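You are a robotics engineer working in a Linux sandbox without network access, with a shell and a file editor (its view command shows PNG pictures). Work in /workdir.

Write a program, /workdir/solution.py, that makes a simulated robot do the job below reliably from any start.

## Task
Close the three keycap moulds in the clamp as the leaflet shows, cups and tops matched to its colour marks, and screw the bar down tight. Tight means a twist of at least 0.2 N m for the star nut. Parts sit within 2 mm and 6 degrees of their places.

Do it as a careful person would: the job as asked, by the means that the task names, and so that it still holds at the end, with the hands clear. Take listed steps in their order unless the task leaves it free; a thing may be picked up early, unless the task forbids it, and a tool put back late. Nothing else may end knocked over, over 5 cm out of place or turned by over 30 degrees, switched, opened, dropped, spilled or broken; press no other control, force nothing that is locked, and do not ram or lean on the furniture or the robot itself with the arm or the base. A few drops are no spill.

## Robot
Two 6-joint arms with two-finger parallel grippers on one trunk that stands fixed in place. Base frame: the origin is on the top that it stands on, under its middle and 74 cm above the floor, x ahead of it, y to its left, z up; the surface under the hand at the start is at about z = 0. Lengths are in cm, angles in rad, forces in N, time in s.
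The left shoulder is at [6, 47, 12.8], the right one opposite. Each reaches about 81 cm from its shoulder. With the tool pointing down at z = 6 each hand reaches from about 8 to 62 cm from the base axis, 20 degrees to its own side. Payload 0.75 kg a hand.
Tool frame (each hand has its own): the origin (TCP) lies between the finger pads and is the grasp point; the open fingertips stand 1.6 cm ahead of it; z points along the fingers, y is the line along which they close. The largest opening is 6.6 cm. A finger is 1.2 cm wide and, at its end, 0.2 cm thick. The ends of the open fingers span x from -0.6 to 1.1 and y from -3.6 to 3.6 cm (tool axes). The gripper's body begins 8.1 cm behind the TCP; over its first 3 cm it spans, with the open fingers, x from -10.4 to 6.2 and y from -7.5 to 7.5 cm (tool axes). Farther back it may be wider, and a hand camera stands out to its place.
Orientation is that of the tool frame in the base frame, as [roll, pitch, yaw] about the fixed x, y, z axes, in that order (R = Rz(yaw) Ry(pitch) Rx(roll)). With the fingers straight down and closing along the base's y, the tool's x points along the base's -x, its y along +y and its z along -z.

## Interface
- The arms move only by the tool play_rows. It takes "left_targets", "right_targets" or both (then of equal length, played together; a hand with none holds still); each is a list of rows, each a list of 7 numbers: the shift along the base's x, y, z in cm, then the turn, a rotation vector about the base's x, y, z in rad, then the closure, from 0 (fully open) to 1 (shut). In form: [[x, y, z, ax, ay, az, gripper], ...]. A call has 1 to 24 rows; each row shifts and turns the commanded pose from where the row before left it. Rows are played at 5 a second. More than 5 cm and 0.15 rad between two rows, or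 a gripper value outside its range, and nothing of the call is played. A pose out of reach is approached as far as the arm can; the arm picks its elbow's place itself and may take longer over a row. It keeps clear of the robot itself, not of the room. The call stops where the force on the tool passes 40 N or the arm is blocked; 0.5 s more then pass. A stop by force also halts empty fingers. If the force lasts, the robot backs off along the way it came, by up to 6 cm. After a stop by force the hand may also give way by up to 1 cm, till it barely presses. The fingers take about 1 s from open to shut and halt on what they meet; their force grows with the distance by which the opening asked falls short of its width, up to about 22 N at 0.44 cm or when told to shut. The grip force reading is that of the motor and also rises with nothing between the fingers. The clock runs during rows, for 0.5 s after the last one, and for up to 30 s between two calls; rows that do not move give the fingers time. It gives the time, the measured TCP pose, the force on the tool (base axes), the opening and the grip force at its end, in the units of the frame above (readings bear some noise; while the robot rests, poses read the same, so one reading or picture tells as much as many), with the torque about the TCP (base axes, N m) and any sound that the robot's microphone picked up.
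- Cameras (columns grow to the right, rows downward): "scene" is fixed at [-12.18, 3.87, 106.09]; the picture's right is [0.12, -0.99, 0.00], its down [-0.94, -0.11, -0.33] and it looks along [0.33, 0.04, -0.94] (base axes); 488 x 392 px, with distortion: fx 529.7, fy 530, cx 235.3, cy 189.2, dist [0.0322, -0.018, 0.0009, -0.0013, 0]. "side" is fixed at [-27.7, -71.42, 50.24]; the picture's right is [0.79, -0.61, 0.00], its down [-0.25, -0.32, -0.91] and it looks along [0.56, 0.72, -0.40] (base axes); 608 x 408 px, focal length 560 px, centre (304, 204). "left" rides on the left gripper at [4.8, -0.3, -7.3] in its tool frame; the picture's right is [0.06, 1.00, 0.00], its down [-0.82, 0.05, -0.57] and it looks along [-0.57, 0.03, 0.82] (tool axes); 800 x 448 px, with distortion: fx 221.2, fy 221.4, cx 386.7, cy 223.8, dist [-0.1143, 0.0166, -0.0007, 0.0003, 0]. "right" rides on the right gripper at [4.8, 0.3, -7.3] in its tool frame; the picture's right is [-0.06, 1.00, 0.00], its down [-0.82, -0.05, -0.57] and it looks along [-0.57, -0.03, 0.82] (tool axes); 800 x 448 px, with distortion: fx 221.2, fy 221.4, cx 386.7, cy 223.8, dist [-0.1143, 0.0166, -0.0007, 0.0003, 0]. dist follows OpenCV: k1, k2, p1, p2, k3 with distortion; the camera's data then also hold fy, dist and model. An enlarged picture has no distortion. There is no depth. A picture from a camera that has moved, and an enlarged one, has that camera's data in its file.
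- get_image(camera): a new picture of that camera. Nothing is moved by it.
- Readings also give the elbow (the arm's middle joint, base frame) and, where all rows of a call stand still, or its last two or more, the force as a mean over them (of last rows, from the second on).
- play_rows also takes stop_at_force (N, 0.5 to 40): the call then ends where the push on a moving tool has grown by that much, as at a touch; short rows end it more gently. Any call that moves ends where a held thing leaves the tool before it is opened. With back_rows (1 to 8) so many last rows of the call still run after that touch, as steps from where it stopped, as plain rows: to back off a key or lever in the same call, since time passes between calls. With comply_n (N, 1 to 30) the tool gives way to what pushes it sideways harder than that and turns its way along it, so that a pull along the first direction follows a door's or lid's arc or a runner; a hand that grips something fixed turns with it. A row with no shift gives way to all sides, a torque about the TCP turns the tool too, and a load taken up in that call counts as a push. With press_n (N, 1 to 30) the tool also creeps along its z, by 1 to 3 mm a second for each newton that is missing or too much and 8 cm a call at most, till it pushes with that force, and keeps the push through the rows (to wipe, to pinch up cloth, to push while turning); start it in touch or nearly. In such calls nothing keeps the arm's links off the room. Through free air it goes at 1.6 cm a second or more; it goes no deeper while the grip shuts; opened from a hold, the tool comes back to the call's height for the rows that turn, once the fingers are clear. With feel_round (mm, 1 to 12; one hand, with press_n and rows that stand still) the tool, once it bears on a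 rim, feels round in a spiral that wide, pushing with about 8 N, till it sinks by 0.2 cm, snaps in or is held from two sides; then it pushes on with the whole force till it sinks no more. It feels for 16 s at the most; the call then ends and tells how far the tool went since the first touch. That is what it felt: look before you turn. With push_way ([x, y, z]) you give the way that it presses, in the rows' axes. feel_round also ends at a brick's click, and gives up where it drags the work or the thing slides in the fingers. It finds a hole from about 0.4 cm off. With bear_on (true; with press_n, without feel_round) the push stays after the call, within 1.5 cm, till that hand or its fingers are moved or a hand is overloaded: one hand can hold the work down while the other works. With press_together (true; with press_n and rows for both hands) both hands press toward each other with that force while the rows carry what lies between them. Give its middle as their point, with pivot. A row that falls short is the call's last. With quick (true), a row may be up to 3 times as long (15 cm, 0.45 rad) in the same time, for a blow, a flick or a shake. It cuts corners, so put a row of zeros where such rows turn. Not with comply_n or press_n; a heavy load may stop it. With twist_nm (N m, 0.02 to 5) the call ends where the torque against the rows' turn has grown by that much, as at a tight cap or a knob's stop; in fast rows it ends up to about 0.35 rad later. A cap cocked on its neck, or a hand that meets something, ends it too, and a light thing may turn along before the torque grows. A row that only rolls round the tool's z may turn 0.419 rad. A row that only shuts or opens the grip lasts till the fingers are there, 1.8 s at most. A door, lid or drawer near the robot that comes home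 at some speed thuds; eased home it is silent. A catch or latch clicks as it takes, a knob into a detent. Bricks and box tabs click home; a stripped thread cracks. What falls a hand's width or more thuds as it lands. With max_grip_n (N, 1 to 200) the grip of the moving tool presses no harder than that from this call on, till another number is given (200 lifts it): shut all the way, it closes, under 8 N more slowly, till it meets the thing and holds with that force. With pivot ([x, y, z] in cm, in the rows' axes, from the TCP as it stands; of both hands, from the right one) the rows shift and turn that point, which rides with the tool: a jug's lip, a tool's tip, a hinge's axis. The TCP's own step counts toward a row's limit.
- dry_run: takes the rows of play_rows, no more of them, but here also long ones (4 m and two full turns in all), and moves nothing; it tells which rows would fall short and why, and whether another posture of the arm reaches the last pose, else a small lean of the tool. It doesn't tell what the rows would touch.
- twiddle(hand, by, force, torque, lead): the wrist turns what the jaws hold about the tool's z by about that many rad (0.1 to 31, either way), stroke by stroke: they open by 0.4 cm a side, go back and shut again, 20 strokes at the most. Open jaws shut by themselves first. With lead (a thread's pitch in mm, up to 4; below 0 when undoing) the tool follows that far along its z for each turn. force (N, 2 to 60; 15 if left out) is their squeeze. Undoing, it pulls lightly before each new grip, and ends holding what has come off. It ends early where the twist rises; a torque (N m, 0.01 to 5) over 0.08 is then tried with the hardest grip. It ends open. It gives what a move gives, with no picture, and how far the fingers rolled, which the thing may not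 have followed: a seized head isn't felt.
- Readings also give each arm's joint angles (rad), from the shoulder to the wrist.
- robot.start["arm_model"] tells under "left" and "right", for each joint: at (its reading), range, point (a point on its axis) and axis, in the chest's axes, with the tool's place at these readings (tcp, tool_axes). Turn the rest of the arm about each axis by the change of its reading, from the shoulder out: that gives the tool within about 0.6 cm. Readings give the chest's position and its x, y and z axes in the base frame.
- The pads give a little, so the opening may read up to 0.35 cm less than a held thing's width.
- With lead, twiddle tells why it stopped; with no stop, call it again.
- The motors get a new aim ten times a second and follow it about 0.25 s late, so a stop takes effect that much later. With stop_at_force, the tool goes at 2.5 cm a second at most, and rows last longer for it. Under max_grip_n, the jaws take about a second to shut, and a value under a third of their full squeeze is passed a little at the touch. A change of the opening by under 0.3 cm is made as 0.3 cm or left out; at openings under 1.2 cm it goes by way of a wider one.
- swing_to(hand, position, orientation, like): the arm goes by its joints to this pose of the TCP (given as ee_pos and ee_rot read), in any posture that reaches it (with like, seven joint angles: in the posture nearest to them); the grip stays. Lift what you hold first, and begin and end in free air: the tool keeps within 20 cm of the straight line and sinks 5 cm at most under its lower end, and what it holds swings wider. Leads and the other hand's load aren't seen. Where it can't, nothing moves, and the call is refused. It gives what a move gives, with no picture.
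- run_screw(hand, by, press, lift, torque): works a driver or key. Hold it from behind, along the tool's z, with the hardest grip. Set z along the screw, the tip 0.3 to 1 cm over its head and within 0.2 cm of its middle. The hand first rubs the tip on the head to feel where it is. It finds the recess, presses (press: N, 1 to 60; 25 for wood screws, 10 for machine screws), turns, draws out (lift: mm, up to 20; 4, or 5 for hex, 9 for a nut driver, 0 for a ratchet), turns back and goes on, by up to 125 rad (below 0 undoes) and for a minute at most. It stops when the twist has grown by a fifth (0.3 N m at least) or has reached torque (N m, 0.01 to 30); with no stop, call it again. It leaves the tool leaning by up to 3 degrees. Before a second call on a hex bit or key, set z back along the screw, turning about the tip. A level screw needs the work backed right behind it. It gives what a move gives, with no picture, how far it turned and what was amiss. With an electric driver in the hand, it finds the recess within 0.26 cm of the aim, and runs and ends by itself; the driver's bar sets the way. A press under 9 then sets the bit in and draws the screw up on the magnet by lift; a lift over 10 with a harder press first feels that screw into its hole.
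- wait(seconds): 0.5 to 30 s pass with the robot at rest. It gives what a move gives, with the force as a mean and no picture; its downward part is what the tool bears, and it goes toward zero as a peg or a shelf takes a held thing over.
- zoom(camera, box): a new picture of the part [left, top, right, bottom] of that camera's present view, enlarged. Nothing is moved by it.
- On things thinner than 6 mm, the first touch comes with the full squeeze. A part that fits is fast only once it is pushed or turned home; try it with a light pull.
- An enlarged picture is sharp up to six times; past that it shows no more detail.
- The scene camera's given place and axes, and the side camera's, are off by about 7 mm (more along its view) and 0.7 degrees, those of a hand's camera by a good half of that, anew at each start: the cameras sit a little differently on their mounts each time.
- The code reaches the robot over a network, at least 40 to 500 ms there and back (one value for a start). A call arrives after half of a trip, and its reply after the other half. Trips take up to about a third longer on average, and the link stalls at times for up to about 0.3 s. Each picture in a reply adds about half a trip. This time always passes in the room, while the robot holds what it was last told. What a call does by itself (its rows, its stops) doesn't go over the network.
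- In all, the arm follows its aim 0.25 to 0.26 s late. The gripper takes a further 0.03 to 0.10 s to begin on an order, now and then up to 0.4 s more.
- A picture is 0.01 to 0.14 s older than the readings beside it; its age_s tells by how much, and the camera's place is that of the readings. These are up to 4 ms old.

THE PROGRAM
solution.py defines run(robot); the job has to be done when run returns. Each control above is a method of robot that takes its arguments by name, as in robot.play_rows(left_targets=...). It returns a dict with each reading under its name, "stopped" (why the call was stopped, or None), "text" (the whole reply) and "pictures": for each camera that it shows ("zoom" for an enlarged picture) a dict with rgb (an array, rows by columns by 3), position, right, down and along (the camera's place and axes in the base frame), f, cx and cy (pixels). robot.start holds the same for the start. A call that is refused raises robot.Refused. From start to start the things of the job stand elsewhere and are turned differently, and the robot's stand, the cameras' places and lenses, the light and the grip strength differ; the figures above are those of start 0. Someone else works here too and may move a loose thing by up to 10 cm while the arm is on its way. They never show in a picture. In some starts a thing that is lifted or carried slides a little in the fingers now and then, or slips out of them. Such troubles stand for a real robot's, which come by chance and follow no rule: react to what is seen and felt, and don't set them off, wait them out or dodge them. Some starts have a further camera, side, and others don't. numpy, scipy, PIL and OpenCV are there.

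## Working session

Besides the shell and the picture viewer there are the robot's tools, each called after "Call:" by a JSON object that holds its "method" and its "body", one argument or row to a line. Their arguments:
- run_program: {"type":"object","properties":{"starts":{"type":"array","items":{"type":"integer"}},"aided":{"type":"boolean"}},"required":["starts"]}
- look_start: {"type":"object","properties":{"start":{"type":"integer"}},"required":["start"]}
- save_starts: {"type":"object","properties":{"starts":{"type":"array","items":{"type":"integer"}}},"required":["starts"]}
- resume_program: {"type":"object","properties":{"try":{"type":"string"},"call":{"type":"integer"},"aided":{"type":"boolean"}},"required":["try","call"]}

Start 0 reads:
time: 0.0
left_ee_pos: [34.25, 8.03, 21.58]
left_ee_rot: [3.123, -0.014, 3.135]
left_wrist_force: [0.1, -1.0, 0.7]
left_ft_torque: [-0.03, 0.0, -0.04]
left_finger_gap: 6.59
left_finger_force: 0.1
left_joint angles: [0.944, 0.475, 0.0, 0.935, 0.0, 1.756, 0.935]
left_elbow: [17.2, 31.6, 36.79]
right_ee_pos: [37.78, -25.72, 21.76]
right_ee_rot: [-3.129, -0.017, -3.136]
right_wrist_force: [-0.4, -0.1, 0.9]
right_ft_torque: [-0.01, 0.02, 0.02]
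right_finger_gap: 6.59
right_finger_force: 0.0
right_joint angles: [0.59, 0.093, 0.0, 1.492, 0.0, 1.58, 0.585]
right_elbow: [13.21, -42.21, 42.09]
chest position: [0.0, -0.0, 12.8]
chest axes: [[1.0, 0.0, 0.0], [0.0, 1.0, 0.0], [0.0, 0.0, 1.0]]
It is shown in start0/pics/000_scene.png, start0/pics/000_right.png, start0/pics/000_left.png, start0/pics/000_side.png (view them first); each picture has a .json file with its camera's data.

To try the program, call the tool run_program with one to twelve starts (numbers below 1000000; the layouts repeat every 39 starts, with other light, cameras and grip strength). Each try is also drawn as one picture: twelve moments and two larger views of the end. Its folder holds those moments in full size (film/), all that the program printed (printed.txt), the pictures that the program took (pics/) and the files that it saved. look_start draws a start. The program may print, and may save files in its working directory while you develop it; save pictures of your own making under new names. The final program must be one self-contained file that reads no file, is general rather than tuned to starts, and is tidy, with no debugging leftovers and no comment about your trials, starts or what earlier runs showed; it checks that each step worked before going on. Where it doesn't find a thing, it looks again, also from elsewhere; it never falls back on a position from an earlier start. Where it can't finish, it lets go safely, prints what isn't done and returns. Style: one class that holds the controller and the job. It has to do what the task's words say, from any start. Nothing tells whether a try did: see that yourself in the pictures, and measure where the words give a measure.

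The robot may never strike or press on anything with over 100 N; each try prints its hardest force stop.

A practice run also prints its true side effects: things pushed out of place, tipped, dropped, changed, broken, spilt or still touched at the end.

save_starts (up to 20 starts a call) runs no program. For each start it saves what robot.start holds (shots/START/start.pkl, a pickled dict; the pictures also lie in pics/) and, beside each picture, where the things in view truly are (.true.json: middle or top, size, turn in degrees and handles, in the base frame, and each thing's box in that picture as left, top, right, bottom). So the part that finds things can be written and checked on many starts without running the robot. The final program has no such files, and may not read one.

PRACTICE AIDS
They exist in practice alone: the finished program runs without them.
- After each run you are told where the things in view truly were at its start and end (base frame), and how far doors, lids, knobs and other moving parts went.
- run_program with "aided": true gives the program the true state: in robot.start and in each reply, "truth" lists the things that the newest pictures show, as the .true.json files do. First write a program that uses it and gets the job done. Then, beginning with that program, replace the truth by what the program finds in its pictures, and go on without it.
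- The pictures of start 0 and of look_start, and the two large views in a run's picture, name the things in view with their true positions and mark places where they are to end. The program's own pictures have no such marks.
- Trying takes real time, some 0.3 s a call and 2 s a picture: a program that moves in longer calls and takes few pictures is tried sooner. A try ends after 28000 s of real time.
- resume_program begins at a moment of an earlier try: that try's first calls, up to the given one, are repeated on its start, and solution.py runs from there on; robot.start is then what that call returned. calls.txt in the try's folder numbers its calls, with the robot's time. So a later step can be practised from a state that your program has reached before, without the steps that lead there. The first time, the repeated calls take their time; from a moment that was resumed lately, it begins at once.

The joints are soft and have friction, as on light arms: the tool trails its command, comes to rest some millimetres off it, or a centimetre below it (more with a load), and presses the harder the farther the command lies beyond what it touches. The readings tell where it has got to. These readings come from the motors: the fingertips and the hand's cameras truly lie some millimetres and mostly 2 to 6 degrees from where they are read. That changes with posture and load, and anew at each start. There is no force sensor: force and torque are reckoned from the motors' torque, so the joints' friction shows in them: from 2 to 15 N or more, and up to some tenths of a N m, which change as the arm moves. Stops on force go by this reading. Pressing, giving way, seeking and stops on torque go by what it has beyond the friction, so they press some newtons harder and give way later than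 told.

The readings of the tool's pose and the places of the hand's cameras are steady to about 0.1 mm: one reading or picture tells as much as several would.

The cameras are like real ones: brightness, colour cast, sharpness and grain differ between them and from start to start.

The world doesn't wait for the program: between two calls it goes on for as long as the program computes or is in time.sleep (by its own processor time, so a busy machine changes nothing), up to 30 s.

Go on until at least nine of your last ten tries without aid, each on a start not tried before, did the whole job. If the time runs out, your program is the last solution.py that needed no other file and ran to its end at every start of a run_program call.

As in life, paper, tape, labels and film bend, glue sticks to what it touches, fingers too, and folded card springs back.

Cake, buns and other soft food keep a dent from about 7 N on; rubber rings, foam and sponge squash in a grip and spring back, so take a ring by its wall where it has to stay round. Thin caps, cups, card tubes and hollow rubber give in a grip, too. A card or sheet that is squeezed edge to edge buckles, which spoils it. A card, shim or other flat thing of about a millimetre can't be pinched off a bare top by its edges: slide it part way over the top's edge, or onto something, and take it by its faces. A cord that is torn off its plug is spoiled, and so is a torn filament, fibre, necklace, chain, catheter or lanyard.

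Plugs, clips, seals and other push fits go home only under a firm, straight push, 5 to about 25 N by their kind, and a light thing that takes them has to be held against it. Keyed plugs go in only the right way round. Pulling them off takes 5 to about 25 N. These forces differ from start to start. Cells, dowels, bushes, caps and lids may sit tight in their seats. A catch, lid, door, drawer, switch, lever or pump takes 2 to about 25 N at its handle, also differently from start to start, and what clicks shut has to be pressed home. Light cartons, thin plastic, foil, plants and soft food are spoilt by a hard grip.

```bash
cd /workdir; ls -laR . | head -60; for f in start0/pics/*.json; do echo $f; cat $f; echo; done; nproc; free -g; python3 -c "import cv2, scipy, numpy; print(cv2.__version__, scipy.__version__, numpy.__version__)"; python3 --version; pip list 2>/dev/null
```

```text
.:
total 16
drwxr-xr-x  4 agent agent 4096 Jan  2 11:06 .
drwxr-xr-x 22 root  root  4096 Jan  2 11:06 ..
drwxr-xr-x  2 agent agent 4096 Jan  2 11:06 pics
drwxr-xr-x  3 agent agent 4096 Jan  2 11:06 start0

./pics:
total 8
drwxr-xr-x 2 agent agent 4096 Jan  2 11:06 .
drwxr-xr-x 4 agent agent 4096 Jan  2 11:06 ..

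./start0:
total 12
drwxr-xr-x 3 agent agent 4096 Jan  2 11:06 .
drwxr-xr-x 4 agent agent 4096 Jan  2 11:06 ..
drwxr-xr-x 2 agent agent 4096 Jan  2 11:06 pics

./start0/pics:
total 1692
drwxr-xr-x 2 agent agent   4096 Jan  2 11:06 .
drwxr-xr-x 3 agent agent   4096 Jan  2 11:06 ..
-rw-r--r-- 1 agent agent    272 Jan  1  1970 000_left.json
-rw-r--r-- 1 agent agent 454693 Jan  1  1970 000_left.png
-rw-r--r-- 1 agent agent    277 Jan  1  1970 000_right.json
-rw-r--r-- 1 agent agent 468626 Jan  1  1970 000_right.png
-rw-r--r-- 1 agent agent    271 Jan  1  1970 000_scene.json
-rw-r--r-- 1 agent agent 310907 Jan  1  1970 000_scene.png
-rw-r--r-- 1 agent agent    196 Jan  1  1970 000_side.json
-rw-r--r-- 1 agent agent 464377 Jan  1  1970 000_side.png
start0/pics/000_left.json
{"position": [29.58, 7.74, 28.79], "right": [-0.0504, 0.9985, 0.0208], "down": [0.8256, 0.0299, 0.5634], "along": [0.562, 0.0456, -0.8259], "f": 221.2, "cx": 386.7, "cy": 223.8, "fy": 221.4, "dist": [-0.1143, 0.0166, -0.0007, 0.0003, 0], "model": "radial", "age_s": 0.113}
start0/pics/000_right.json
{"position": [33.21, -25.37, 29.12], "right": [0.0565, 0.9983, -0.0131], "down": [0.8274, -0.0396, 0.5602], "along": [0.5587, -0.0424, -0.8283], "f": 221.2, "cx": 386.7, "cy": 223.8, "fy": 221.4, "dist": [-0.1143, 0.0166, -0.0007, 0.0003, 0], "model": "radial", "age_s": 0.136}
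start0/pics/000_scene.json
{"position": [-12.18, 3.87, 106.09], "right": [0.1178, -0.993, 0.0], "down": [-0.936, -0.111, -0.3339], "along": [0.3316, 0.0393, -0.9426], "f": 529.7, "cx": 235.3, "cy": 189.2, "fy": 530.0, "dist": [0.0322, -0.018, 0.0009, -0.0013, 0], "model": "radial", "age_s": 0.133}
start0/pics/000_side.json
{"position": [-27.7, -71.42, 50.24], "right": [0.7903, -0.6128, 0.0], "down": [-0.2481, -0.3199, -0.9144], "along": [0.5603, 0.7226, -0.4048], "f": 560.5, "cx": 304.0, "cy": 204.0, "age_s": 0.107}
2
               total        used        free      shared  buff/cache   available
Mem:               3           0           3           0           0           3
Swap:              0           0           0
4.12.0 1.16.1 2.3.5
Python 3.13.15
```

View /workdir/start0/pics/000_scene.png

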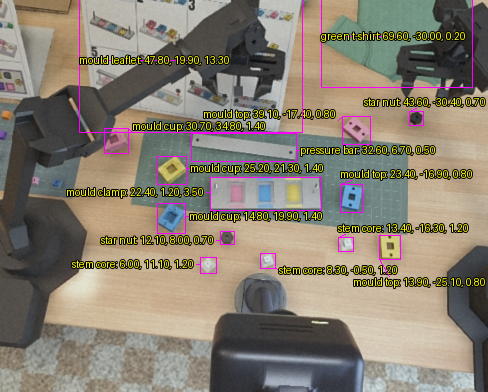

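View /workdir/start0/pics/000_right.png

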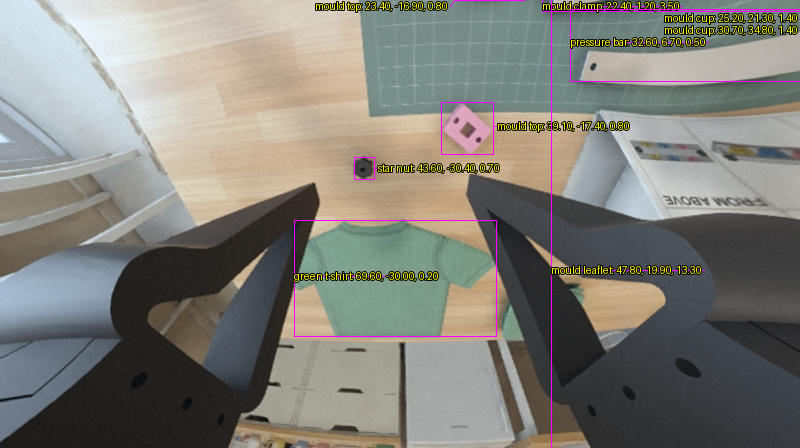

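View /workdir/start0/pics/000_left.png

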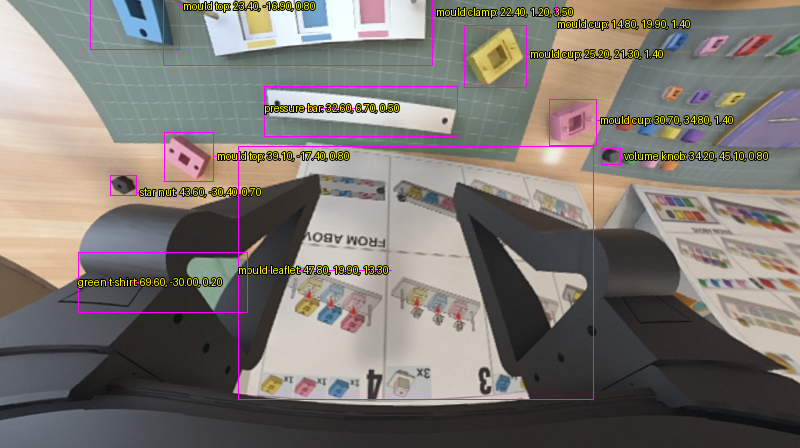

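View /workdir/start0/pics/000_side.png

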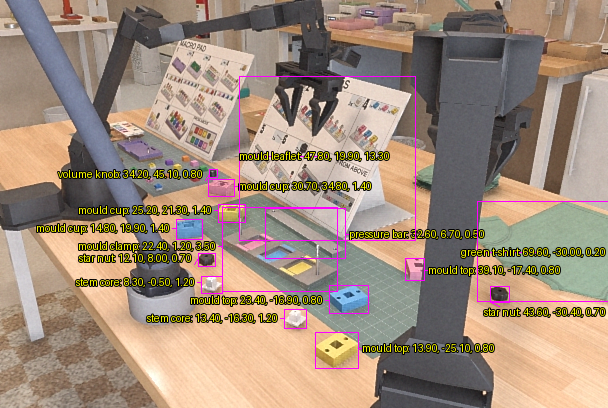

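Call:
{"method": "save_starts", "body": {
  "starts": [0,1,2,3,4,5,6,7,8,9,10,11,12,13,14,15,16,17,18,19]
}}

```text
shots/0: start.pkl, pics/000_scene.true.json, pics/000_right.true.json, pics/000_left.true.json, pics/000_side.true.json
shots/1: start.pkl, pics/000_scene.true.json, pics/000_right.true.json, pics/000_left.true.json, pics/000_side.true.json
shots/2: start.pkl, pics/000_scene.true.json, pics/000_right.true.json, pics/000_left.true.json, pics/000_side.true.json
shots/3: start.pkl, pics/000_scene.true.json, pics/000_right.true.json, pics/000_left.true.json, pics/000_side.true.json
shots/4: start.pkl, pics/000_scene.true.json, pics/000_right.true.json, pics/000_left.true.json, pics/000_side.true.json
shots/5: start.pkl, pics/000_scene.true.json, pics/000_right.true.json, pics/000_left.true.json, pics/000_side.true.json
shots/6: start.pkl, pics/000_scene.true.json, pics/000_right.true.json, pics/000_left.true.json, pics/000_side.true.json
shots/7: start.pkl, pics/000_scene.true.json, pics/000_right.true.json, pics/000_left.true.json, pics/000_side.true.json
shots/8: start.pkl, pics/000_scene.true.json, pics/000_right.true.json, pics/000_left.true.json, pics/000_side.true.json
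shots/9: start.pkl, pics/000_scene.true.json, pics/000_right.true.json, pics/000_left.true.json, pics/000_side.true.json
shots/10: start.pkl, pics/000_scene.true.json, pics/000_right.true.json, pics/000_left.true.json, pics/000_side.true.json
shots/11: start.pkl, pics/000_scene.true.json, pics/000_right.true.json, pics/000_left.true.json, pics/000_side.true.json
shots/12: start.pkl, pics/000_scene.true.json, pics/000_right.true.json, pics/000_left.true.json, pics/000_side.true.json
shots/13: start.pkl, pics/000_scene.true.json, pics/000_right.true.json, pics/000_left.true.json, pics/000_side.true.json
shots/14: start.pkl, pics/000_scene.true.json, pics/000_right.true.json, pics/000_left.true.json, pics/000_side.true.json
shots/15: start.pkl, pics/000_scene.true.json, pics/000_right.true.json, pics/000_left.true.json, pics/000_side.true.json
shots/16: start.pkl, pics/000_scene.true.json, pics/000_right.true.json, pics/000_left.true.json, pics/000_side.true.json
shots/17: start.pkl, pics/000_scene.true.json, pics/000_right.true.json, pics/000_left.true.json, pics/000_side.true.json
shots/18: start.pkl, pics/000_scene.true.json, pics/000_right.true.json, pics/000_left.true.json, pics/000_side.true.json
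shots/19: start.pkl, pics/000_scene.true.json, pics/000_right.true.json, pics/000_left.true.json, pics/000_side.true.json
```

Call:
{"method": "look_start", "body": {
  "start": 1
}}

```text
time: 0.0
left_ee_pos: [33.55, 24.93, 23.96]
left_ee_rot: [3.128, -0.017, 3.14]
left_wrist_force: [0.2, 0.3, -0.3]
left_ft_torque: [0.0, 0.01, 0.02]
left_finger_gap: 6.6
left_finger_force: 0.0
left_joint angles: [0.675, -0.005, 0.0, 1.539, 0.002, 1.63, 0.672]
left_elbow: [10.5, 43.4, 42.81]
right_ee_pos: [34.36, -7.21, 21.68]
right_ee_rot: [-3.124, -0.014, -3.133]
right_wrist_force: [-0.9, 0.1, 0.3]
right_ft_torque: [0.02, -0.01, -0.03]
right_finger_gap: 6.6
right_finger_force: 0.1
right_joint angles: [0.951, 0.51, 0.0, 0.874, 0.002, 1.782, 0.941]
right_elbow: [17.51, -30.9, 36.11]
chest position: [0.0, 0.0, 12.8]
chest axes: [[1.0, 0.0004, 0.0], [-0.0004, 1.0, 0.0], [0.0, 0.0, 1.0]]
pictures: runs/002_start1/pics/000_scene.png, runs/002_start1/pics/000_right.png, runs/002_start1/pics/000_left.png, runs/002_start1/pics/000_side.png
```

Call:
{"method": "save_starts", "body": {
  "starts": [20,21,22,23,24,25,26,27,28,29,30,31,32,33,34,35,36,37,38]
}}

```text
shots/20: start.pkl, pics/000_scene.true.json, pics/000_right.true.json, pics/000_left.true.json, pics/000_side.true.json
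shots/21: start.pkl, pics/000_scene.true.json, pics/000_right.true.json, pics/000_left.true.json, pics/000_side.true.json
shots/22: start.pkl, pics/000_scene.true.json, pics/000_right.true.json, pics/000_left.true.json, pics/000_side.true.json
shots/23: start.pkl, pics/000_scene.true.json, pics/000_right.true.json, pics/000_left.true.json, pics/000_side.true.json
shots/24: start.pkl, pics/000_scene.true.json, pics/000_right.true.json, pics/000_left.true.json, pics/000_side.true.json
shots/25: start.pkl, pics/000_scene.true.json, pics/000_right.true.json, pics/000_left.true.json, pics/000_side.true.json
shots/26: start.pkl, pics/000_scene.true.json, pics/000_right.true.json, pics/000_left.true.json, pics/000_side.true.json
shots/27: start.pkl, pics/000_scene.true.json, pics/000_right.true.json, pics/000_left.true.json, pics/000_side.true.json
shots/28: start.pkl, pics/000_scene.true.json, pics/000_right.true.json, pics/000_left.true.json, pics/000_side.true.json
shots/29: start.pkl, pics/000_scene.true.json, pics/000_right.true.json, pics/000_left.true.json, pics/000_side.true.json
shots/30: start.pkl, pics/000_scene.true.json, pics/000_right.true.json, pics/000_left.true.json, pics/000_side.true.json
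shots/31: start.pkl, pics/000_scene.true.json, pics/000_right.true.json, pics/000_left.true.json, pics/000_side.true.json
shots/32: start.pkl, pics/000_scene.true.json, pics/000_right.true.json, pics/000_left.true.json, pics/000_side.true.json
shots/33: start.pkl, pics/000_scene.true.json, pics/000_right.true.json, pics/000_left.true.json, pics/000_side.true.json
shots/34: start.pkl, pics/000_scene.true.json, pics/000_right.true.json, pics/000_left.true.json, pics/000_side.true.json
shots/35: start.pkl, pics/000_scene.true.json, pics/000_right.true.json, pics/000_left.true.json, pics/000_side.true.json
shots/36: start.pkl, pics/000_scene.true.json, pics/000_right.true.json, pics/000_left.true.json, pics/000_side.true.json
shots/37: start.pkl, pics/000_scene.true.json, pics/000_right.true.json, pics/000_left.true.json, pics/000_side.true.json
shots/38: start.pkl, pics/000_scene.true.json, pics/000_right.true.json, pics/000_left.true.json, pics/000_side.true.json
```

```bash
cd /workdir; ls shots/0 shots/0/pics; cat shots/0/pics/000_scene.true.json; echo; python3 -c "
import pickle
d=pickle.load(open('shots/0/start.pkl','rb'))
for k,v in d.items():
    if k=='pictures':
        for c,p in v.items(): print(c,{a:(b if a!='rgb' else b.shape) for a,b in p.items()})
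    else: print(k,':',v)
"
```

```text
shots/0:
pics
start.pkl

shots/0/pics:
000_left.json
000_left.png
000_left.true.json
000_right.json
000_right.png
000_right.true.json
000_scene.json
000_scene.png
000_scene.true.json
000_side.json
000_side.png
000_side.true.json
{"time_s": 0.0, "things": [{"name": "mould clamp", "centre": [22.4, 1.2, 3.5], "size": [23.0, 7.0, 7.0], "yaw": -83.0, "tilt": 0, "foot_top_z": [0.0, 7.0], "box": [210, 177, 321, 210]}, {"name": "mould cup", "centre": [14.8, 19.9, 1.4], "size": [3.6, 4.8, 2.8], "yaw": 65.0, "tilt": 0, "foot_top_z": [0.0, 2.8], "box": [157, 203, 185, 233]}, {"name": "mould cup", "centre": [25.2, 21.3, 1.4], "size": [3.6, 4.8, 2.8], "yaw": 45.0, "tilt": 0, "foot_top_z": [0.0, 2.8], "box": [157, 156, 186, 184]}, {"name": "mould cup", "centre": [30.7, 34.8, 1.4], "size": [3.6, 4.8, 2.8], "yaw": 29.0, "tilt": 0, "foot_top_z": [0.0, 2.8], "box": [104, 128, 128, 153]}, {"name": "stem core", "centre": [8.3, -0.5, 1.2], "size": [2.4, 2.4, 2.3], "yaw": 116.0, "tilt": 0, "foot_top_z": [0.0, 2.3], "box": [260, 253, 275, 268]}, {"name": "stem core", "centre": [6.0, 11.1, 1.2], "size": [2.4, 2.4, 2.3], "yaw": 48.0, "tilt": 0, "foot_top_z": [0.0, 2.3], "box": [200, 257, 216, 273]}, {"name": "stem core", "centre": [13.4, -16.3, 1.2], "size": [2.4, 2.4, 2.3], "yaw": 111.0, "tilt": 0, "foot_top_z": [0.0, 2.3], "box": [338, 237, 353, 251]}, {"name": "mould top", "centre": [13.9, -25.1, 0.8], "size": [3.6, 4.8, 1.6], "yaw": -84.0, "tilt": 0, "foot_top_z": [0.0, 1.6], "box": [379, 235, 400, 259]}, {"name": "mould top", "centre": [39.1, -17.4, 0.8], "size": [3.6, 4.8, 1.6], "yaw": -39.0, "tilt": 0, "foot_top_z": [0.0, 1.6], "box": [342, 116, 370, 144]}, {"name": "mould top", "centre": [23.4, -16.9, 0.8], "size": [3.6, 4.8, 1.6], "yaw": -98.0, "tilt":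 0, "foot_top_z": [0.0, 1.6], "box": [340, 184, 362, 212]}, {"name": "pressure bar", "centre": [32.6, 6.7, 0.5], "size": [22.6, 3.0, 1.0], "yaw": -92.0, "tilt": 0, "foot_top_z": [0.0, 1.0], "box": [191, 133, 296, 161]}, {"name": "star nut", "centre": [12.1, 8.0, 0.7], "size": [2.8, 2.8, 1.3], "yaw": 99.0, "tilt": 0, "foot_top_z": [0.0, 1.3], "box": [220, 231, 234, 244]}, {"name": "star nut", "centre": [43.6, -30.4, 0.7], "size": [2.8, 2.8, 1.3], "yaw": -6.0, "tilt": 0, "foot_top_z": [0.0, 1.3], "box": [409, 111, 423, 125]}, {"name": "mould leaflet", "centre": [47.8, 19.9, 13.3], "size": [42.0, 19.3, 26.5], "yaw": -94.0, "tilt": 0, "foot_top_z": [0.0, 26.5], "box": [79, -16, 302, 132]}, {"name": "green t-shirt", "centre": [69.6, -30.0, 0.2], "corners": [[60.9, -9.1, 0.3], [60.9, -50.9, 0.3], [87.8, -43.4, 0.5], [87.9, -16.5, 0.2]], "top_z": 0.8, "own_corners": [[87.9, -16.5, 0.2], [87.8, -43.4, 0.5], [60.9, -50.9, 0.3], [60.9, -9.1, 0.3]], "lies_open": 1.0, "neck": [53.6, -30.0, 0.2], "box": [321, -16, 472, 87]}, {"name": "volume knob", "centre": [34.2, 45.1, 0.8], "size": [1.9, 1.9, 1.6], "yaw": -90.0, "tilt": 0, "foot_top_z": [0.0, 1.6]}]}
stopped : None
text : time: 0.0
left_ee_pos: [34.25, 8.03, 21.58]
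left_ee_rot: [3.123, -0.014, 3.135]
left_wrist_force: [0.1, -1.0, 0.7]
left_ft_torque: [-0.03, 0.0, -0.04]
left_finger_gap: 6.59
left_finger_force: 0.1
left_joint angles: [0.944, 0.475, 0.0, 0.935, 0.0, 1.756, 0.935]
left_elbow: [17.2, 31.6, 36.79]
right_ee_pos: [37.78, -25.72, 21.76]
right_ee_rot: [-3.129, -0.017, -3.136]
right_wrist_force: [-0.4, -0.1, 0.9]
right_ft_torque: [-0.01, 0.02, 0.02]
right_finger_gap: 6.59
right_finger_force: 0.0
right_joint angles: [0.59, 0.093, 0.0, 1.492, 0.0, 1.58, 0.585]
right_elbow: [13.21, -42.21, 42.09]
chest position: [0.0, -0.0, 12.8]
chest axes: [[1.0, 0.0, 0.0], [0.0, 1.0, 0.0], [0.0, 0.0, 1.0]]
time : 0.0
left_ee_pos : [34.25, 8.03, 21.58]
left_ee_rot : [3.123, -0.014, 3.135]
left_wrist_force : [0.1, -1.0, 0.7]
left_ft_torque : [-0.03, 0.0, -0.04]
left_finger_gap : 6.59
left_finger_force : 0.1
left_joint angles : [0.944, 0.475, 0.0, 0.935, 0.0, 1.756, 0.935]
left_elbow : [17.2, 31.6, 36.79]
right_ee_pos : [37.78, -25.72, 21.76]
right_ee_rot : [-3.129, -0.017, -3.136]
right_wrist_force : [-0.4, -0.1, 0.9]
right_ft_torque : [-0.01, 0.02, 0.02]
right_finger_gap : 6.59
right_finger_force : 0.0
right_joint angles : [0.59, 0.093, 0.0, 1.492, 0.0, 1.58, 0.585]
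right_elbow : [13.21, -42.21, 42.09]
chest position : [0.0, -0.0, 12.8]
chest axes : [[1.0, 0.0, 0.0], [0.0, 1.0, 0.0], [0.0, 0.0, 1.0]]
scene {'position': array([-12.18,   3.87, 106.09]), 'right': array([ 0.1178, -0.993 ,  0.    ]), 'down': array([-0.936 , -0.111 , -0.3339]), 'along': array([ 0.3316,  0.0393, -0.9426]), 'f': 529.7, 'cx': 235.3, 'cy': 189.2, 'fy': 530.0, 'dist': array([ 0.0322, -0.018 ,  0.0009, -0.0013,  0.    ]), 'model': 'radial', 'age_s': 0.133, 'rgb': (392, 488, 3)}
right {'position': array([ 33.21, -25.37,  29.12]), 'right': array([ 0.0565,  0.9983, -0.0131]), 'down': array([ 0.8274, -0.0396,  0.5602]), 'along': array([ 0.5587, -0.0424, -0.8283]), 'f': 221.2, 'cx': 386.7, 'cy': 223.8, 'fy': 221.4, 'dist': array([-0.1143,  0.0166, -0.0007,  0.0003,  0.    ]), 'model': 'radial', 'age_s': 0.136, 'rgb': (448, 800, 3)}
left {'position': array([29.58,  7.74, 28.79]), 'right': array([-0.0504,  0.9985,  0.0208]), 'down': array([0.8256, 0.0299, 0.5634]), 'along': array([ 0.562 ,  0.0456, -0.8259]), 'f': 221.2, 'cx': 386.7, 'cy': 223.8, 'fy': 221.4, 'dist': array([-0.1143,  0.0166, -0.0007,  0.0003,  0.    ]), 'model': 'radial', 'age_s': 0.113, 'rgb': (448, 800, 3)}
side {'position': array([-27.7 , -71.42,  50.24]), 'right': array([ 0.7903, -0.6128,  0.    ]), 'down': array([-0.2481, -0.3199, -0.9144]), 'along': array([ 0.5603,  0.7226, -0.4048]), 'f': 560.5, 'cx': 304.0, 'cy': 204.0, 'age_s': 0.107, 'rgb': (408, 608, 3)}
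arm_model : {'left': {'at': [0.9437, 0.4749, 0.0, 0.93532, 0.00035, 1.75615, 0.93532], 'range': [[-3.05433, 3.05433], [-1.81514, 1.22173], [0.0, 0.0], [0.03491, 3.10669], [-3.05433, 3.05433], [-1.8326, 2.19911], [-3.05433, 3.05433]], 'point': [[6.0, 47.0, -4.8], [6.0, 47.0, 0.0], [6.0, 47.0, 0.0], [17.16, 31.61, 23.96], [28.74, 15.62, 27.16], [34.54, 7.63, 28.76], [34.38, 7.84, 18.29]], 'axis': [[0.0, 0.0, -1.0], [0.8097, 0.5869, 0.0], [0.0, 0.0, 0.0], [0.8097, 0.5869, 0.0], [-0.5793, 0.7993, -0.1599], [0.8097, 0.5868, -0.0004], [0.0148, -0.0198, 0.9997]], 'slides': [False, False, False, False, False, False, False], 'tcp': [34.25, 8.02, 8.79], 'tool_axes': [[-0.9999, 0.0075, 0.0142], [0.0078, 0.9998, 0.0197], [-0.014, 0.0198, -0.9997]]}, 'right': {'at': [0.58975, 0.09198, 0.0, 1.49208, 0.0, 1.57987, 0.58434], 'range': [[-3.05433, 3.05433], [-1.81514, 1.22173], [0.0, 0.0], [0.03491, 3.10669], [-3.05433, 3.05433], [-1.8326, 2.19911], [-3.05433, 3.05433]], 'point': [[6.0, -47.0, -4.8], [6.0, -47.0, 0.0], [6.0, -47.0, 0.0], [13.22, -42.17, 29.33], [29.84, -31.05, 29.06], [38.15, -25.49, 28.93], [37.95, -25.62, 18.46]], 'axis': [[0.0, 0.0, 1.0], [-0.5561, 0.8311, 0.0], [0.0, 0.0, 0.0], [-0.5561, 0.8311, 0.0], [0.831, 0.5561, -0.0132], [-0.5561, 0.8311, 0.0], [-0.0186, -0.0124, -0.9998]], 'slides': [False, False, False, False, False, False, False], 'tcp': [37.78, -25.74, 8.96], 'tool_axes': [[-0.9998, -0.0046, 0.0179], [-0.0048, 0.9999, -0.0123], [-0.0178, -0.0124, -0.9998]]}}
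```

View /workdir/runs/002_start1/pics/000_scene.png

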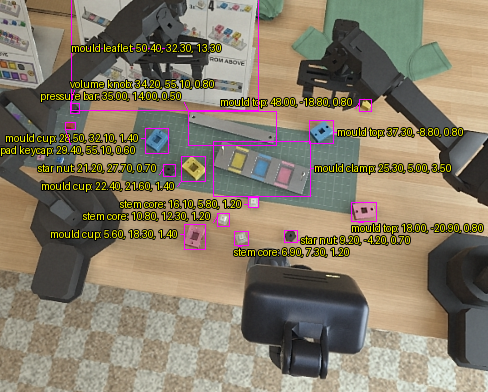

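```bash
cd /workdir; mkdir -p dev; cat > dev/sheet.py <<'E'
import pickle, numpy as np, cv2, json
ims=[]
for s in range(39):
    d=pickle.load(open(f'shots/{s}/start.pkl','rb'))
    im=d['pictures']['scene']['rgb'].copy()
    print(s, im.shape, list(d['pictures']), np.round(d['pictures']['scene']['position'],1), d['pictures']['scene']['f'], d['left_ee_pos'], d['right_ee_pos'], d['arm_model']['left']['point'][1], d['chest position'])
    im=cv2.resize(im,(488,392))
    cv2.putText(im,str(s),(5,380),0,1,(255,0,0),2)
    ims.append(im)
ims+= [np.zeros_like(ims[0])]*9
for k in range(4):
    a=ims[k*12:k*12+12]
    cv2.imwrite(f'dev/sheet{k}.png',np.vstack([np.hstack(a[r*4:r*4+4]) for r in range(3)])[...,::-1])
E
python3 dev/sheet.py
cat > solution.py <<'E'
import numpy as np
def run(robot):
    r = robot.play_rows(left_targets=[[0,0,1,0,0,0,0]]*4+[[-2,4,0,0,0,0,0]]*8, right_targets=[[0,0,0,0,0,0,0]]*12)
    print(r['text'])
    print(r.keys(), r['pictures'].keys())
    r=robot.get_image(camera='scene')
    print(r['text'])
    r=robot.zoom(camera='side', box=[235,70,420,240])
    print(r['text'])
    print({k:(v if k!='rgb' else v.shape) for k,v in r['pictures']['zoom'].items()})
    r=robot.zoom(camera='scene', box=[80,0,310,135])
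    r=robot.zoom(camera='scene', box=[200,150,330,230])
    print({k:(v if k!='rgb' else v.shape) for k,v in r['pictures']['zoom'].items()})
    r=robot.zoom(camera='side', box=[215,200,345,300])
    r=robot.zoom(camera='side', box=[275,280,375,375])
    r=robot.zoom(camera='side', box=[165,190,265,295])
E
```

```text
0 (392, 488, 3) ['scene', 'right', 'left', 'side'] [-12.2   3.9 106.1] 529.7 [34.25, 8.03, 21.58] [37.78, -25.72, 21.76] [6.0, 47.0, 0.0] [0.0, -0.0, 12.8]
1 (392, 488, 3) ['scene', 'right', 'left', 'side'] [-15.6   5.2 108.5] 460.9 [33.55, 24.93, 23.96] [34.36, -7.21, 21.68] [6.0, 47.0, 0.0] [0.0, 0.0, 12.8]
2 (392, 488, 3) ['scene', 'right', 'left', 'side'] [-11.7  13.2  98. ] 539.2 [33.95, 9.47, 21.62] [29.7, -19.09, 26.73] [6.0, 47.0, 0.0] [0.01, 0.01, 12.79]
3 (392, 488, 3) ['scene', 'right', 'left', 'side'] [-22.4  -3.2 132.7] 539.2 [32.95, 12.52, 21.67] [32.87, -12.38, 21.65] [6.0, 47.0, 0.0] [0.0, 0.02, 12.79]
4 (392, 488, 3) ['scene', 'right', 'left', 'side'] [-10.8  -4.3 105.5] 498.6 [33.68, 10.33, 21.65] [27.26, -9.13, 26.43] [6.0, 47.0, 0.0] [-0.03, -0.0, 12.8]
5 (392, 488, 3) ['scene', 'right', 'left', 'side'] [-16.7  14.8 103.3] 539.2 [31.71, 15.64, 27.45] [33.35, -10.96, 21.6] [6.0, 47.0, 0.0] [-0.0, -0.01, 12.8]
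6 (392, 488, 3) ['scene', 'right', 'left', 'side'] [-29.7  15.1 140.6] 539.2 [33.79, 41.03, 31.59] [39.39, -46.92, 20.17] [6.0, 47.0, 0.0] [0.02, -0.02, 12.8]
7 (392, 488, 3) ['scene', 'right', 'left', 'side'] [-21.8 -21.9 147.8] 528.8 [39.62, 47.0, 29.38] [28.56, -43.0, 30.08] [6.0, 47.0, 0.0] [0.03, -0.01, 12.82]
8 (392, 488, 3) ['scene', 'right', 'left', 'side'] [1.000e-01 1.400e+01 1.035e+02] 435.3 [34.82, 23.08, 25.04] [34.05, -8.34, 21.57] [6.0, 47.0, 0.0] [-0.01, -0.0, 12.79]
9 (392, 488, 3) ['scene', 'right', 'left', 'side'] [-19.3  -6.5 106.4] 490.9 [34.5, 7.27, 21.58] [30.29, -18.21, 29.2] [6.0, 47.0, 0.0] [0.02, 0.0, 12.79]
10 (392, 488, 3) ['scene', 'right', 'left', 'side'] [ -9.6 -23.  103.8] 472.8 [34.56, 6.51, 21.58] [33.41, -25.12, 24.15] [6.0, 47.0, 0.0] [0.0, -0.01, 12.79]
11 (392, 488, 3) ['scene', 'right', 'left', 'side'] [  2.8  -4.4 104.1] 462.5 [33.55, 10.65, 21.63] [30.24, -18.23, 28.43] [6.0, 47.0, 0.0] [-0.01, 0.0, 12.8]
12 (392, 488, 3) ['scene', 'right', 'left', 'side'] [ 13.4 -12.5 104.7] 447.1 [28.72, -0.66, 21.64] [34.53, -41.08, 25.86] [6.0, 47.0, 0.0] [0.0, 0.0, 12.81]
13 (392, 488, 3) ['scene', 'right', 'left', 'side'] [-11.4 -18.4 107.2] 454.4 [34.3, 7.98, 21.54] [30.08, -18.53, 28.53] [6.0, 47.0, 0.0] [0.0, 0.0, 12.81]
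14 (392, 488, 3) ['scene', 'right', 'left', 'side'] [ -3.5   9.4 105.1] 476.4 [32.77, 13.13, 21.71] [33.28, -11.22, 21.67] [6.0, 47.0, 0.0] [0.02, 0.02, 12.8]
15 (392, 488, 3) ['scene', 'right', 'left', 'side'] [-12.6 -11.6 109.4] 539.2 [34.81, 5.28, 21.62] [34.6, -32.62, 27.76] [6.0, 47.0, 0.0] [0.01, -0.0, 12.81]
16 (392, 488, 3) ['scene', 'right', 'left', 'side'] [-21.5   3.1 138.4] 539.2 [34.16, 39.83, 30.82] [28.64, -0.14, 21.52] [6.0, 47.0, 0.0] [0.01, -0.01, 12.8]
17 (392, 488, 3) ['scene', 'right', 'left', 'side'] [ 27.1  14.9 137.5] 530.3 [28.54, 4.31, 26.42] [33.44, -25.1, 27.72] [6.0, 47.0, 0.0] [-0.01, -0.02, 12.78]
18 (392, 488, 3) ['scene', 'right', 'left', 'side'] [-11.4  33.5 102.4] 453.7 [33.84, 33.72, 30.86] [28.66, -1.05, 21.51] [6.0, 47.0, 0.0] [0.01, 0.01, 12.8]
19 (392, 488, 3) ['scene', 'right', 'left', 'side'] [ -8.7 -12.8 103.3] 539.2 [34.18, 8.69, 25.31] [31.75, -27.28, 27.24] [6.0, 47.0, 0.0] [0.0, -0.0, 12.8]
20 (392, 488, 3) ['scene', 'right', 'left', 'side'] [ -5.4   8.7 107. ] 368.7 [39.54, 47.18, 26.11] [27.38, -40.37, 26.87] [6.0, 47.0, 0.0] [0.01, -0.01, 12.8]
21 (392, 488, 3) ['scene', 'right', 'left', 'side'] [ -8.  -24.2  99.1] 456.6 [31.81, 15.37, 21.73] [32.64, -13.24, 24.73] [6.0, 47.0, 0.0] [-0.01, 0.0, 12.8]
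22 (392, 488, 3) ['scene', 'right', 'left', 'side'] [-22.2  12.4 100. ] 385.6 [31.77, 15.49, 21.68] [32.19, -14.1, 21.68] [6.0, 47.0, 0.0] [0.01, 0.01, 12.8]
23 (392, 488, 3) ['scene', 'right', 'left', 'side'] [ -4.8  21.1 107.2] 431.5 [32.89, 12.84, 21.68] [33.24, -11.43, 21.67] [6.0, 47.0, 0.0] [0.01, 0.01, 12.79]
24 (392, 488, 3) ['scene', 'right', 'left', 'side'] [ -9.9  -9.5 114. ] 384.2 [39.43, 47.12, 23.29] [28.57, -37.42, 24.0] [6.0, 47.0, 0.0] [-0.02, -0.0, 12.79]
25 (392, 488, 3) ['scene', 'right', 'left', 'side'] [ 15.3  -7.6 102.5] 416.4 [33.21, 11.82, 21.63] [34.55, -23.41, 25.12] [6.0, 47.0, 0.0] [0.01, 0.0, 12.79]
26 (392, 488, 3) ['scene', 'right', 'left', 'side'] [-10.4 -12.5  98.2] 437.7 [33.41, 11.22, 21.66] [26.78, -10.92, 27.0] [6.0, 47.0, 0.0] [0.02, -0.02, 12.8]
27 (392, 488, 3) ['scene', 'right', 'left', 'side'] [-17.   -0.4 140.8] 539.2 [34.6, 6.12, 21.57] [30.93, -16.95, 25.31] [6.0, 47.0, 0.0] [-0.01, 0.02, 12.8]
28 (392, 488, 3) ['scene', 'right', 'left', 'side'] [-17.9  22.3 100.9] 524.0 [35.78, 21.61, 21.74] [28.45, -3.68, 25.86] [6.0, 47.0, 0.0] [-0.0, -0.02, 12.79]
29 (392, 488, 3) ['scene', 'right', 'left', 'side'] [  7.6 -12.4 105. ] 441.3 [28.71, 0.48, 21.52] [30.74, -28.41, 29.03] [6.0, 47.0, 0.0] [0.02, -0.01, 12.81]
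30 (392, 488, 3) ['scene', 'right', 'left', 'side'] [ 64.6  12.6 135.5] 539.2 [34.49, 7.04, 21.58] [34.48, -23.52, 21.8] [6.0, 47.0, 0.0] [-0.01, 0.0, 12.79]
31 (392, 488, 3) ['scene', 'right', 'left', 'side'] [ -1.  -13.8  96.1] 450.0 [34.24, 8.21, 21.56] [35.15, -22.45, 21.81] [6.0, 47.0, 0.0] [-0.01, -0.02, 12.8]
32 (392, 488, 3) ['scene', 'right', 'left', 'side'] [-23.7 -22.7 133.1] 539.2 [36.44, 20.38, 21.73] [27.97, -6.47, 24.95] [6.0, 47.0, 0.0] [-0.01, -0.0, 12.8]
33 (392, 488, 3) ['scene', 'right', 'left', 'side'] [  1.1 -10.1 137.6] 539.2 [28.62, 2.21, 21.65] [32.82, -25.87, 26.79] [6.0, 47.0, 0.0] [-0.0, -0.0, 12.8]
34 (392, 488, 3) ['scene', 'right', 'left', 'side'] [-16.2   3.5 105.6] 417.8 [31.36, 16.34, 26.6] [27.32, -8.95, 27.49] [6.0, 47.0, 0.0] [0.01, -0.01, 12.79]
35 (392, 488, 3) ['scene', 'right', 'left', 'side'] [  1.8 -19.4 115.6] 410.9 [28.64, 1.03, 21.5] [34.43, -23.55, 21.79] [6.0, 47.0, 0.0] [-0.01, -0.01, 12.78]
36 (392, 488, 3) ['scene', 'right', 'left', 'side'] [ -1.   -2.3 106.7] 399.1 [34.77, 5.39, 21.61] [30.2, -18.3, 26.59] [6.0, 47.0, 0.0] [0.01, -0.0, 12.79]
37 (392, 488, 3) ['scene', 'right', 'left', 'side'] [ -5.   -8.5 104.4] 539.2 [30.35, 18.21, 28.72] [33.82, -9.36, 21.58] [6.0, 47.0, 0.0] [0.01, -0.01, 12.79]
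38 (392, 488, 3) ['scene', 'right', 'left', 'side'] [ -0.6  -3.3 101. ] 539.2 [34.09, 9.2, 24.6] [36.55, -20.02, 21.76] [6.0, 47.0, 0.0] [-0.02, -0.01, 12.81]
```

Call:
{"method": "run_program", "body": {
  "starts": [0]
}}

```text
start 0: the program ran to its end; ended at 7 s after 8 calls; force stops 0; side effects: none; picture: runs/004_start0/film.png
truly, at the start (base frame, cm): mould clamp middle [22.4, 1.2, 3.5], turned -83.0 degrees; mould cup middle [14.8, 19.9, 1.4], turned 65.0 degrees; mould cup middle [25.2, 21.3, 1.4], turned 45.0 degrees; mould cup middle [30.7, 34.8, 1.4], turned 29.0 degrees; stem core middle [8.3, -0.5, 1.2], turned 116.0 degrees; stem core middle [6.0, 11.1, 1.2], turned 48.0 degrees; stem core middle [13.4, -16.3, 1.2], turned 111.0 degrees; mould top middle [13.9, -25.1, 0.8], turned -84.0 degrees; mould top middle [39.1, -17.4, 0.8], turned -39.0 degrees; mould top middle [23.4, -16.9, 0.8], turned -98.0 degrees; pressure bar middle [32.6, 6.7, 0.5], turned -92.0 degrees; star nut middle [12.1, 8.0, 0.7], turned 99.0 degrees; star nut middle [43.6, -30.4, 0.7], turned -6.0 degrees; mould leaflet middle [47.8, 19.9, 13.3], turned -94.0 degrees; green t-shirt middle [69.6, -30.0, 0.2], its own corners (two of the hem, then the upper outer ends) [[87.9, -16.5, 0.2], [87.8, -43.4, 0.5], [60.9, -50.9, 0.3], [60.9, -9.1, 0.3]], the middle of its top edge [53.6, -30.0, 0.2], 100% lying open; volume knob middle [34.2, 45.1, 0.8], turned -90.0 degrees
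truly, at the end (base frame, cm): mould clamp middle [22.4, 1.2, 3.5], turned -83.0 degrees; mould cup middle [14.8, 19.9, 1.4], turned 65.0 degrees; mould cup middle [25.2, 21.3, 1.4], turned 45.0 degrees; mould cup middle [30.7, 34.8, 1.4], turned 29.0 degrees; stem core middle [8.3, -0.5, 1.2], turned 116.0 degrees; stem core middle [6.0, 11.1, 1.2], turned 48.0 degrees; stem core middle [13.4, -16.3, 1.2], turned 111.0 degrees; mould top middle [13.9, -25.1, 0.8], turned -84.0 degrees; mould top middle [39.1, -17.4, 0.8], turned -39.0 degrees; mould top middle [23.4, -16.9, 0.8], turned -98.0 degrees; pressure bar middle [32.6, 6.7, 0.5], turned -92.0 degrees; star nut middle [12.1, 8.0, 0.7], turned 99.0 degrees; star nut middle [43.6, -30.4, 0.7], turned -6.0 degrees; pad switch middle [19.8, 45.1, 0.8], turned -94.0 degrees; pad switch middle [19.8, 49.9, 0.8], turned -86.0 degrees; pad switch middle [24.6, 49.9, 0.8], turned -92.0 degrees
time: 3.1
left_ee_pos: [18.64, 39.82, 26.51]
left_ee_rot: [3.142, -0.005, 3.133]
left_wrist_force: [1.3, -1.1, 3.1]
left_ft_torque: [-0.11, -0.03, 0.07]
left_finger_gap: 6.59
left_finger_force: 0.0
left_joint angles: [0.513, -0.693, 0.0, 2.035, 0.003, 1.805, 0.504]
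left_elbow: [-6.71, 54.2, 39.69]
right_ee_pos: [37.78, -25.71, 21.76]
right_ee_rot: [-3.129, -0.017, -3.136]
right_wrist_force: [-1.5, -0.3, 0.0]
right_ft_torque: [0.0, -0.02, -0.02]
right_finger_gap: 6.59
right_finger_force: 0.0
right_joint angles: [0.59, 0.093, 0.0, 1.492, 0.0, 1.58, 0.585]
right_elbow: [13.21, -42.21, 42.09]
left joints allow a turn about the tool's z of: [3.491, -2.443]
right joints allow a turn about the tool's z of: [2.443, -3.491]
chest position: [0.0, -0.0, 12.8]
chest axes: [[1.0, 0.0, 0.0], [0.0, 1.0, 0.0], [0.0, 0.0, 1.0]]
dict_keys(['stopped', 'text', 'time', 'left_ee_pos', 'left_ee_rot', 'left_wrist_force', 'left_ft_torque', 'left_finger_gap', 'left_finger_force', 'left_joint angles', 'left_elbow', 'right_ee_pos', 'right_ee_rot', 'right_wrist_force', 'right_ft_torque', 'right_finger_gap', 'right_finger_force', 'right_joint angles', 'right_elbow', "left joints allow a turn about the tool's z of", "right joints allow a turn about the tool's z of", 'chest position', 'chest axes', 'pictures']) dict_keys([])
taken
2.40 times; it has an f, cx and cy of its own
{'position': array([-27.7 , -71.42,  50.24]), 'right': array([ 0.7903, -0.6128,  0.    ]), 'down': array([-0.2481, -0.3199, -0.9144]), 'along': array([ 0.5603,  0.7226, -0.4048]), 'f': 1345.2, 'cx': 247.6, 'cy': 321.6, 'age_s': 0.114, 'rgb': (408, 608, 3)}
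{'position': array([-12.18,   3.87, 106.09]), 'right': array([ 0.1178, -0.993 ,  0.    ]), 'down': array([-0.936 , -0.111 , -0.3339]), 'along': array([ 0.3316,  0.0393, -0.9426]), 'f': 1988.5, 'cx': 132.4, 'cy': 192.8, 'age_s': 0.106, 'rgb': (392, 488, 3)}
```

```bash
cd /workdir; ls runs/004_start0 runs/004_start0/*/; cat runs/004_start0/calls.txt
```

```text
runs/004_start0:
calls.txt
film
film.png
pics
printed.txt
solution.py

runs/004_start0/film/:
00_0s.png
01_0s.png
02_0s.png
03_4s.png
04_4s.png
05_4s.png
06_4s.png
07_4s.png
08_4s.png
09_7s.png
10_7s.png
11_7s.png

runs/004_start0/pics/:
000_left.json
000_left.png
000_right.json
000_right.png
000_scene.json
000_scene.png
000_side.json
000_side.png
002_scene.json
002_scene.png
003_zoom.json
003_zoom.png
004_zoom.json
004_zoom.png
005_zoom.json
005_zoom.png
006_zoom.json
006_zoom.png
007_zoom.json
007_zoom.png
008_zoom.json
008_zoom.png
1 3.1 s play_rows
2 3.5 s get_image
3 4.1 s zoom
4 4.7 s zoom
5 5.3 s zoom
6 5.9 s zoom
7 6.5 s zoom
8 7.0 s zoom
```

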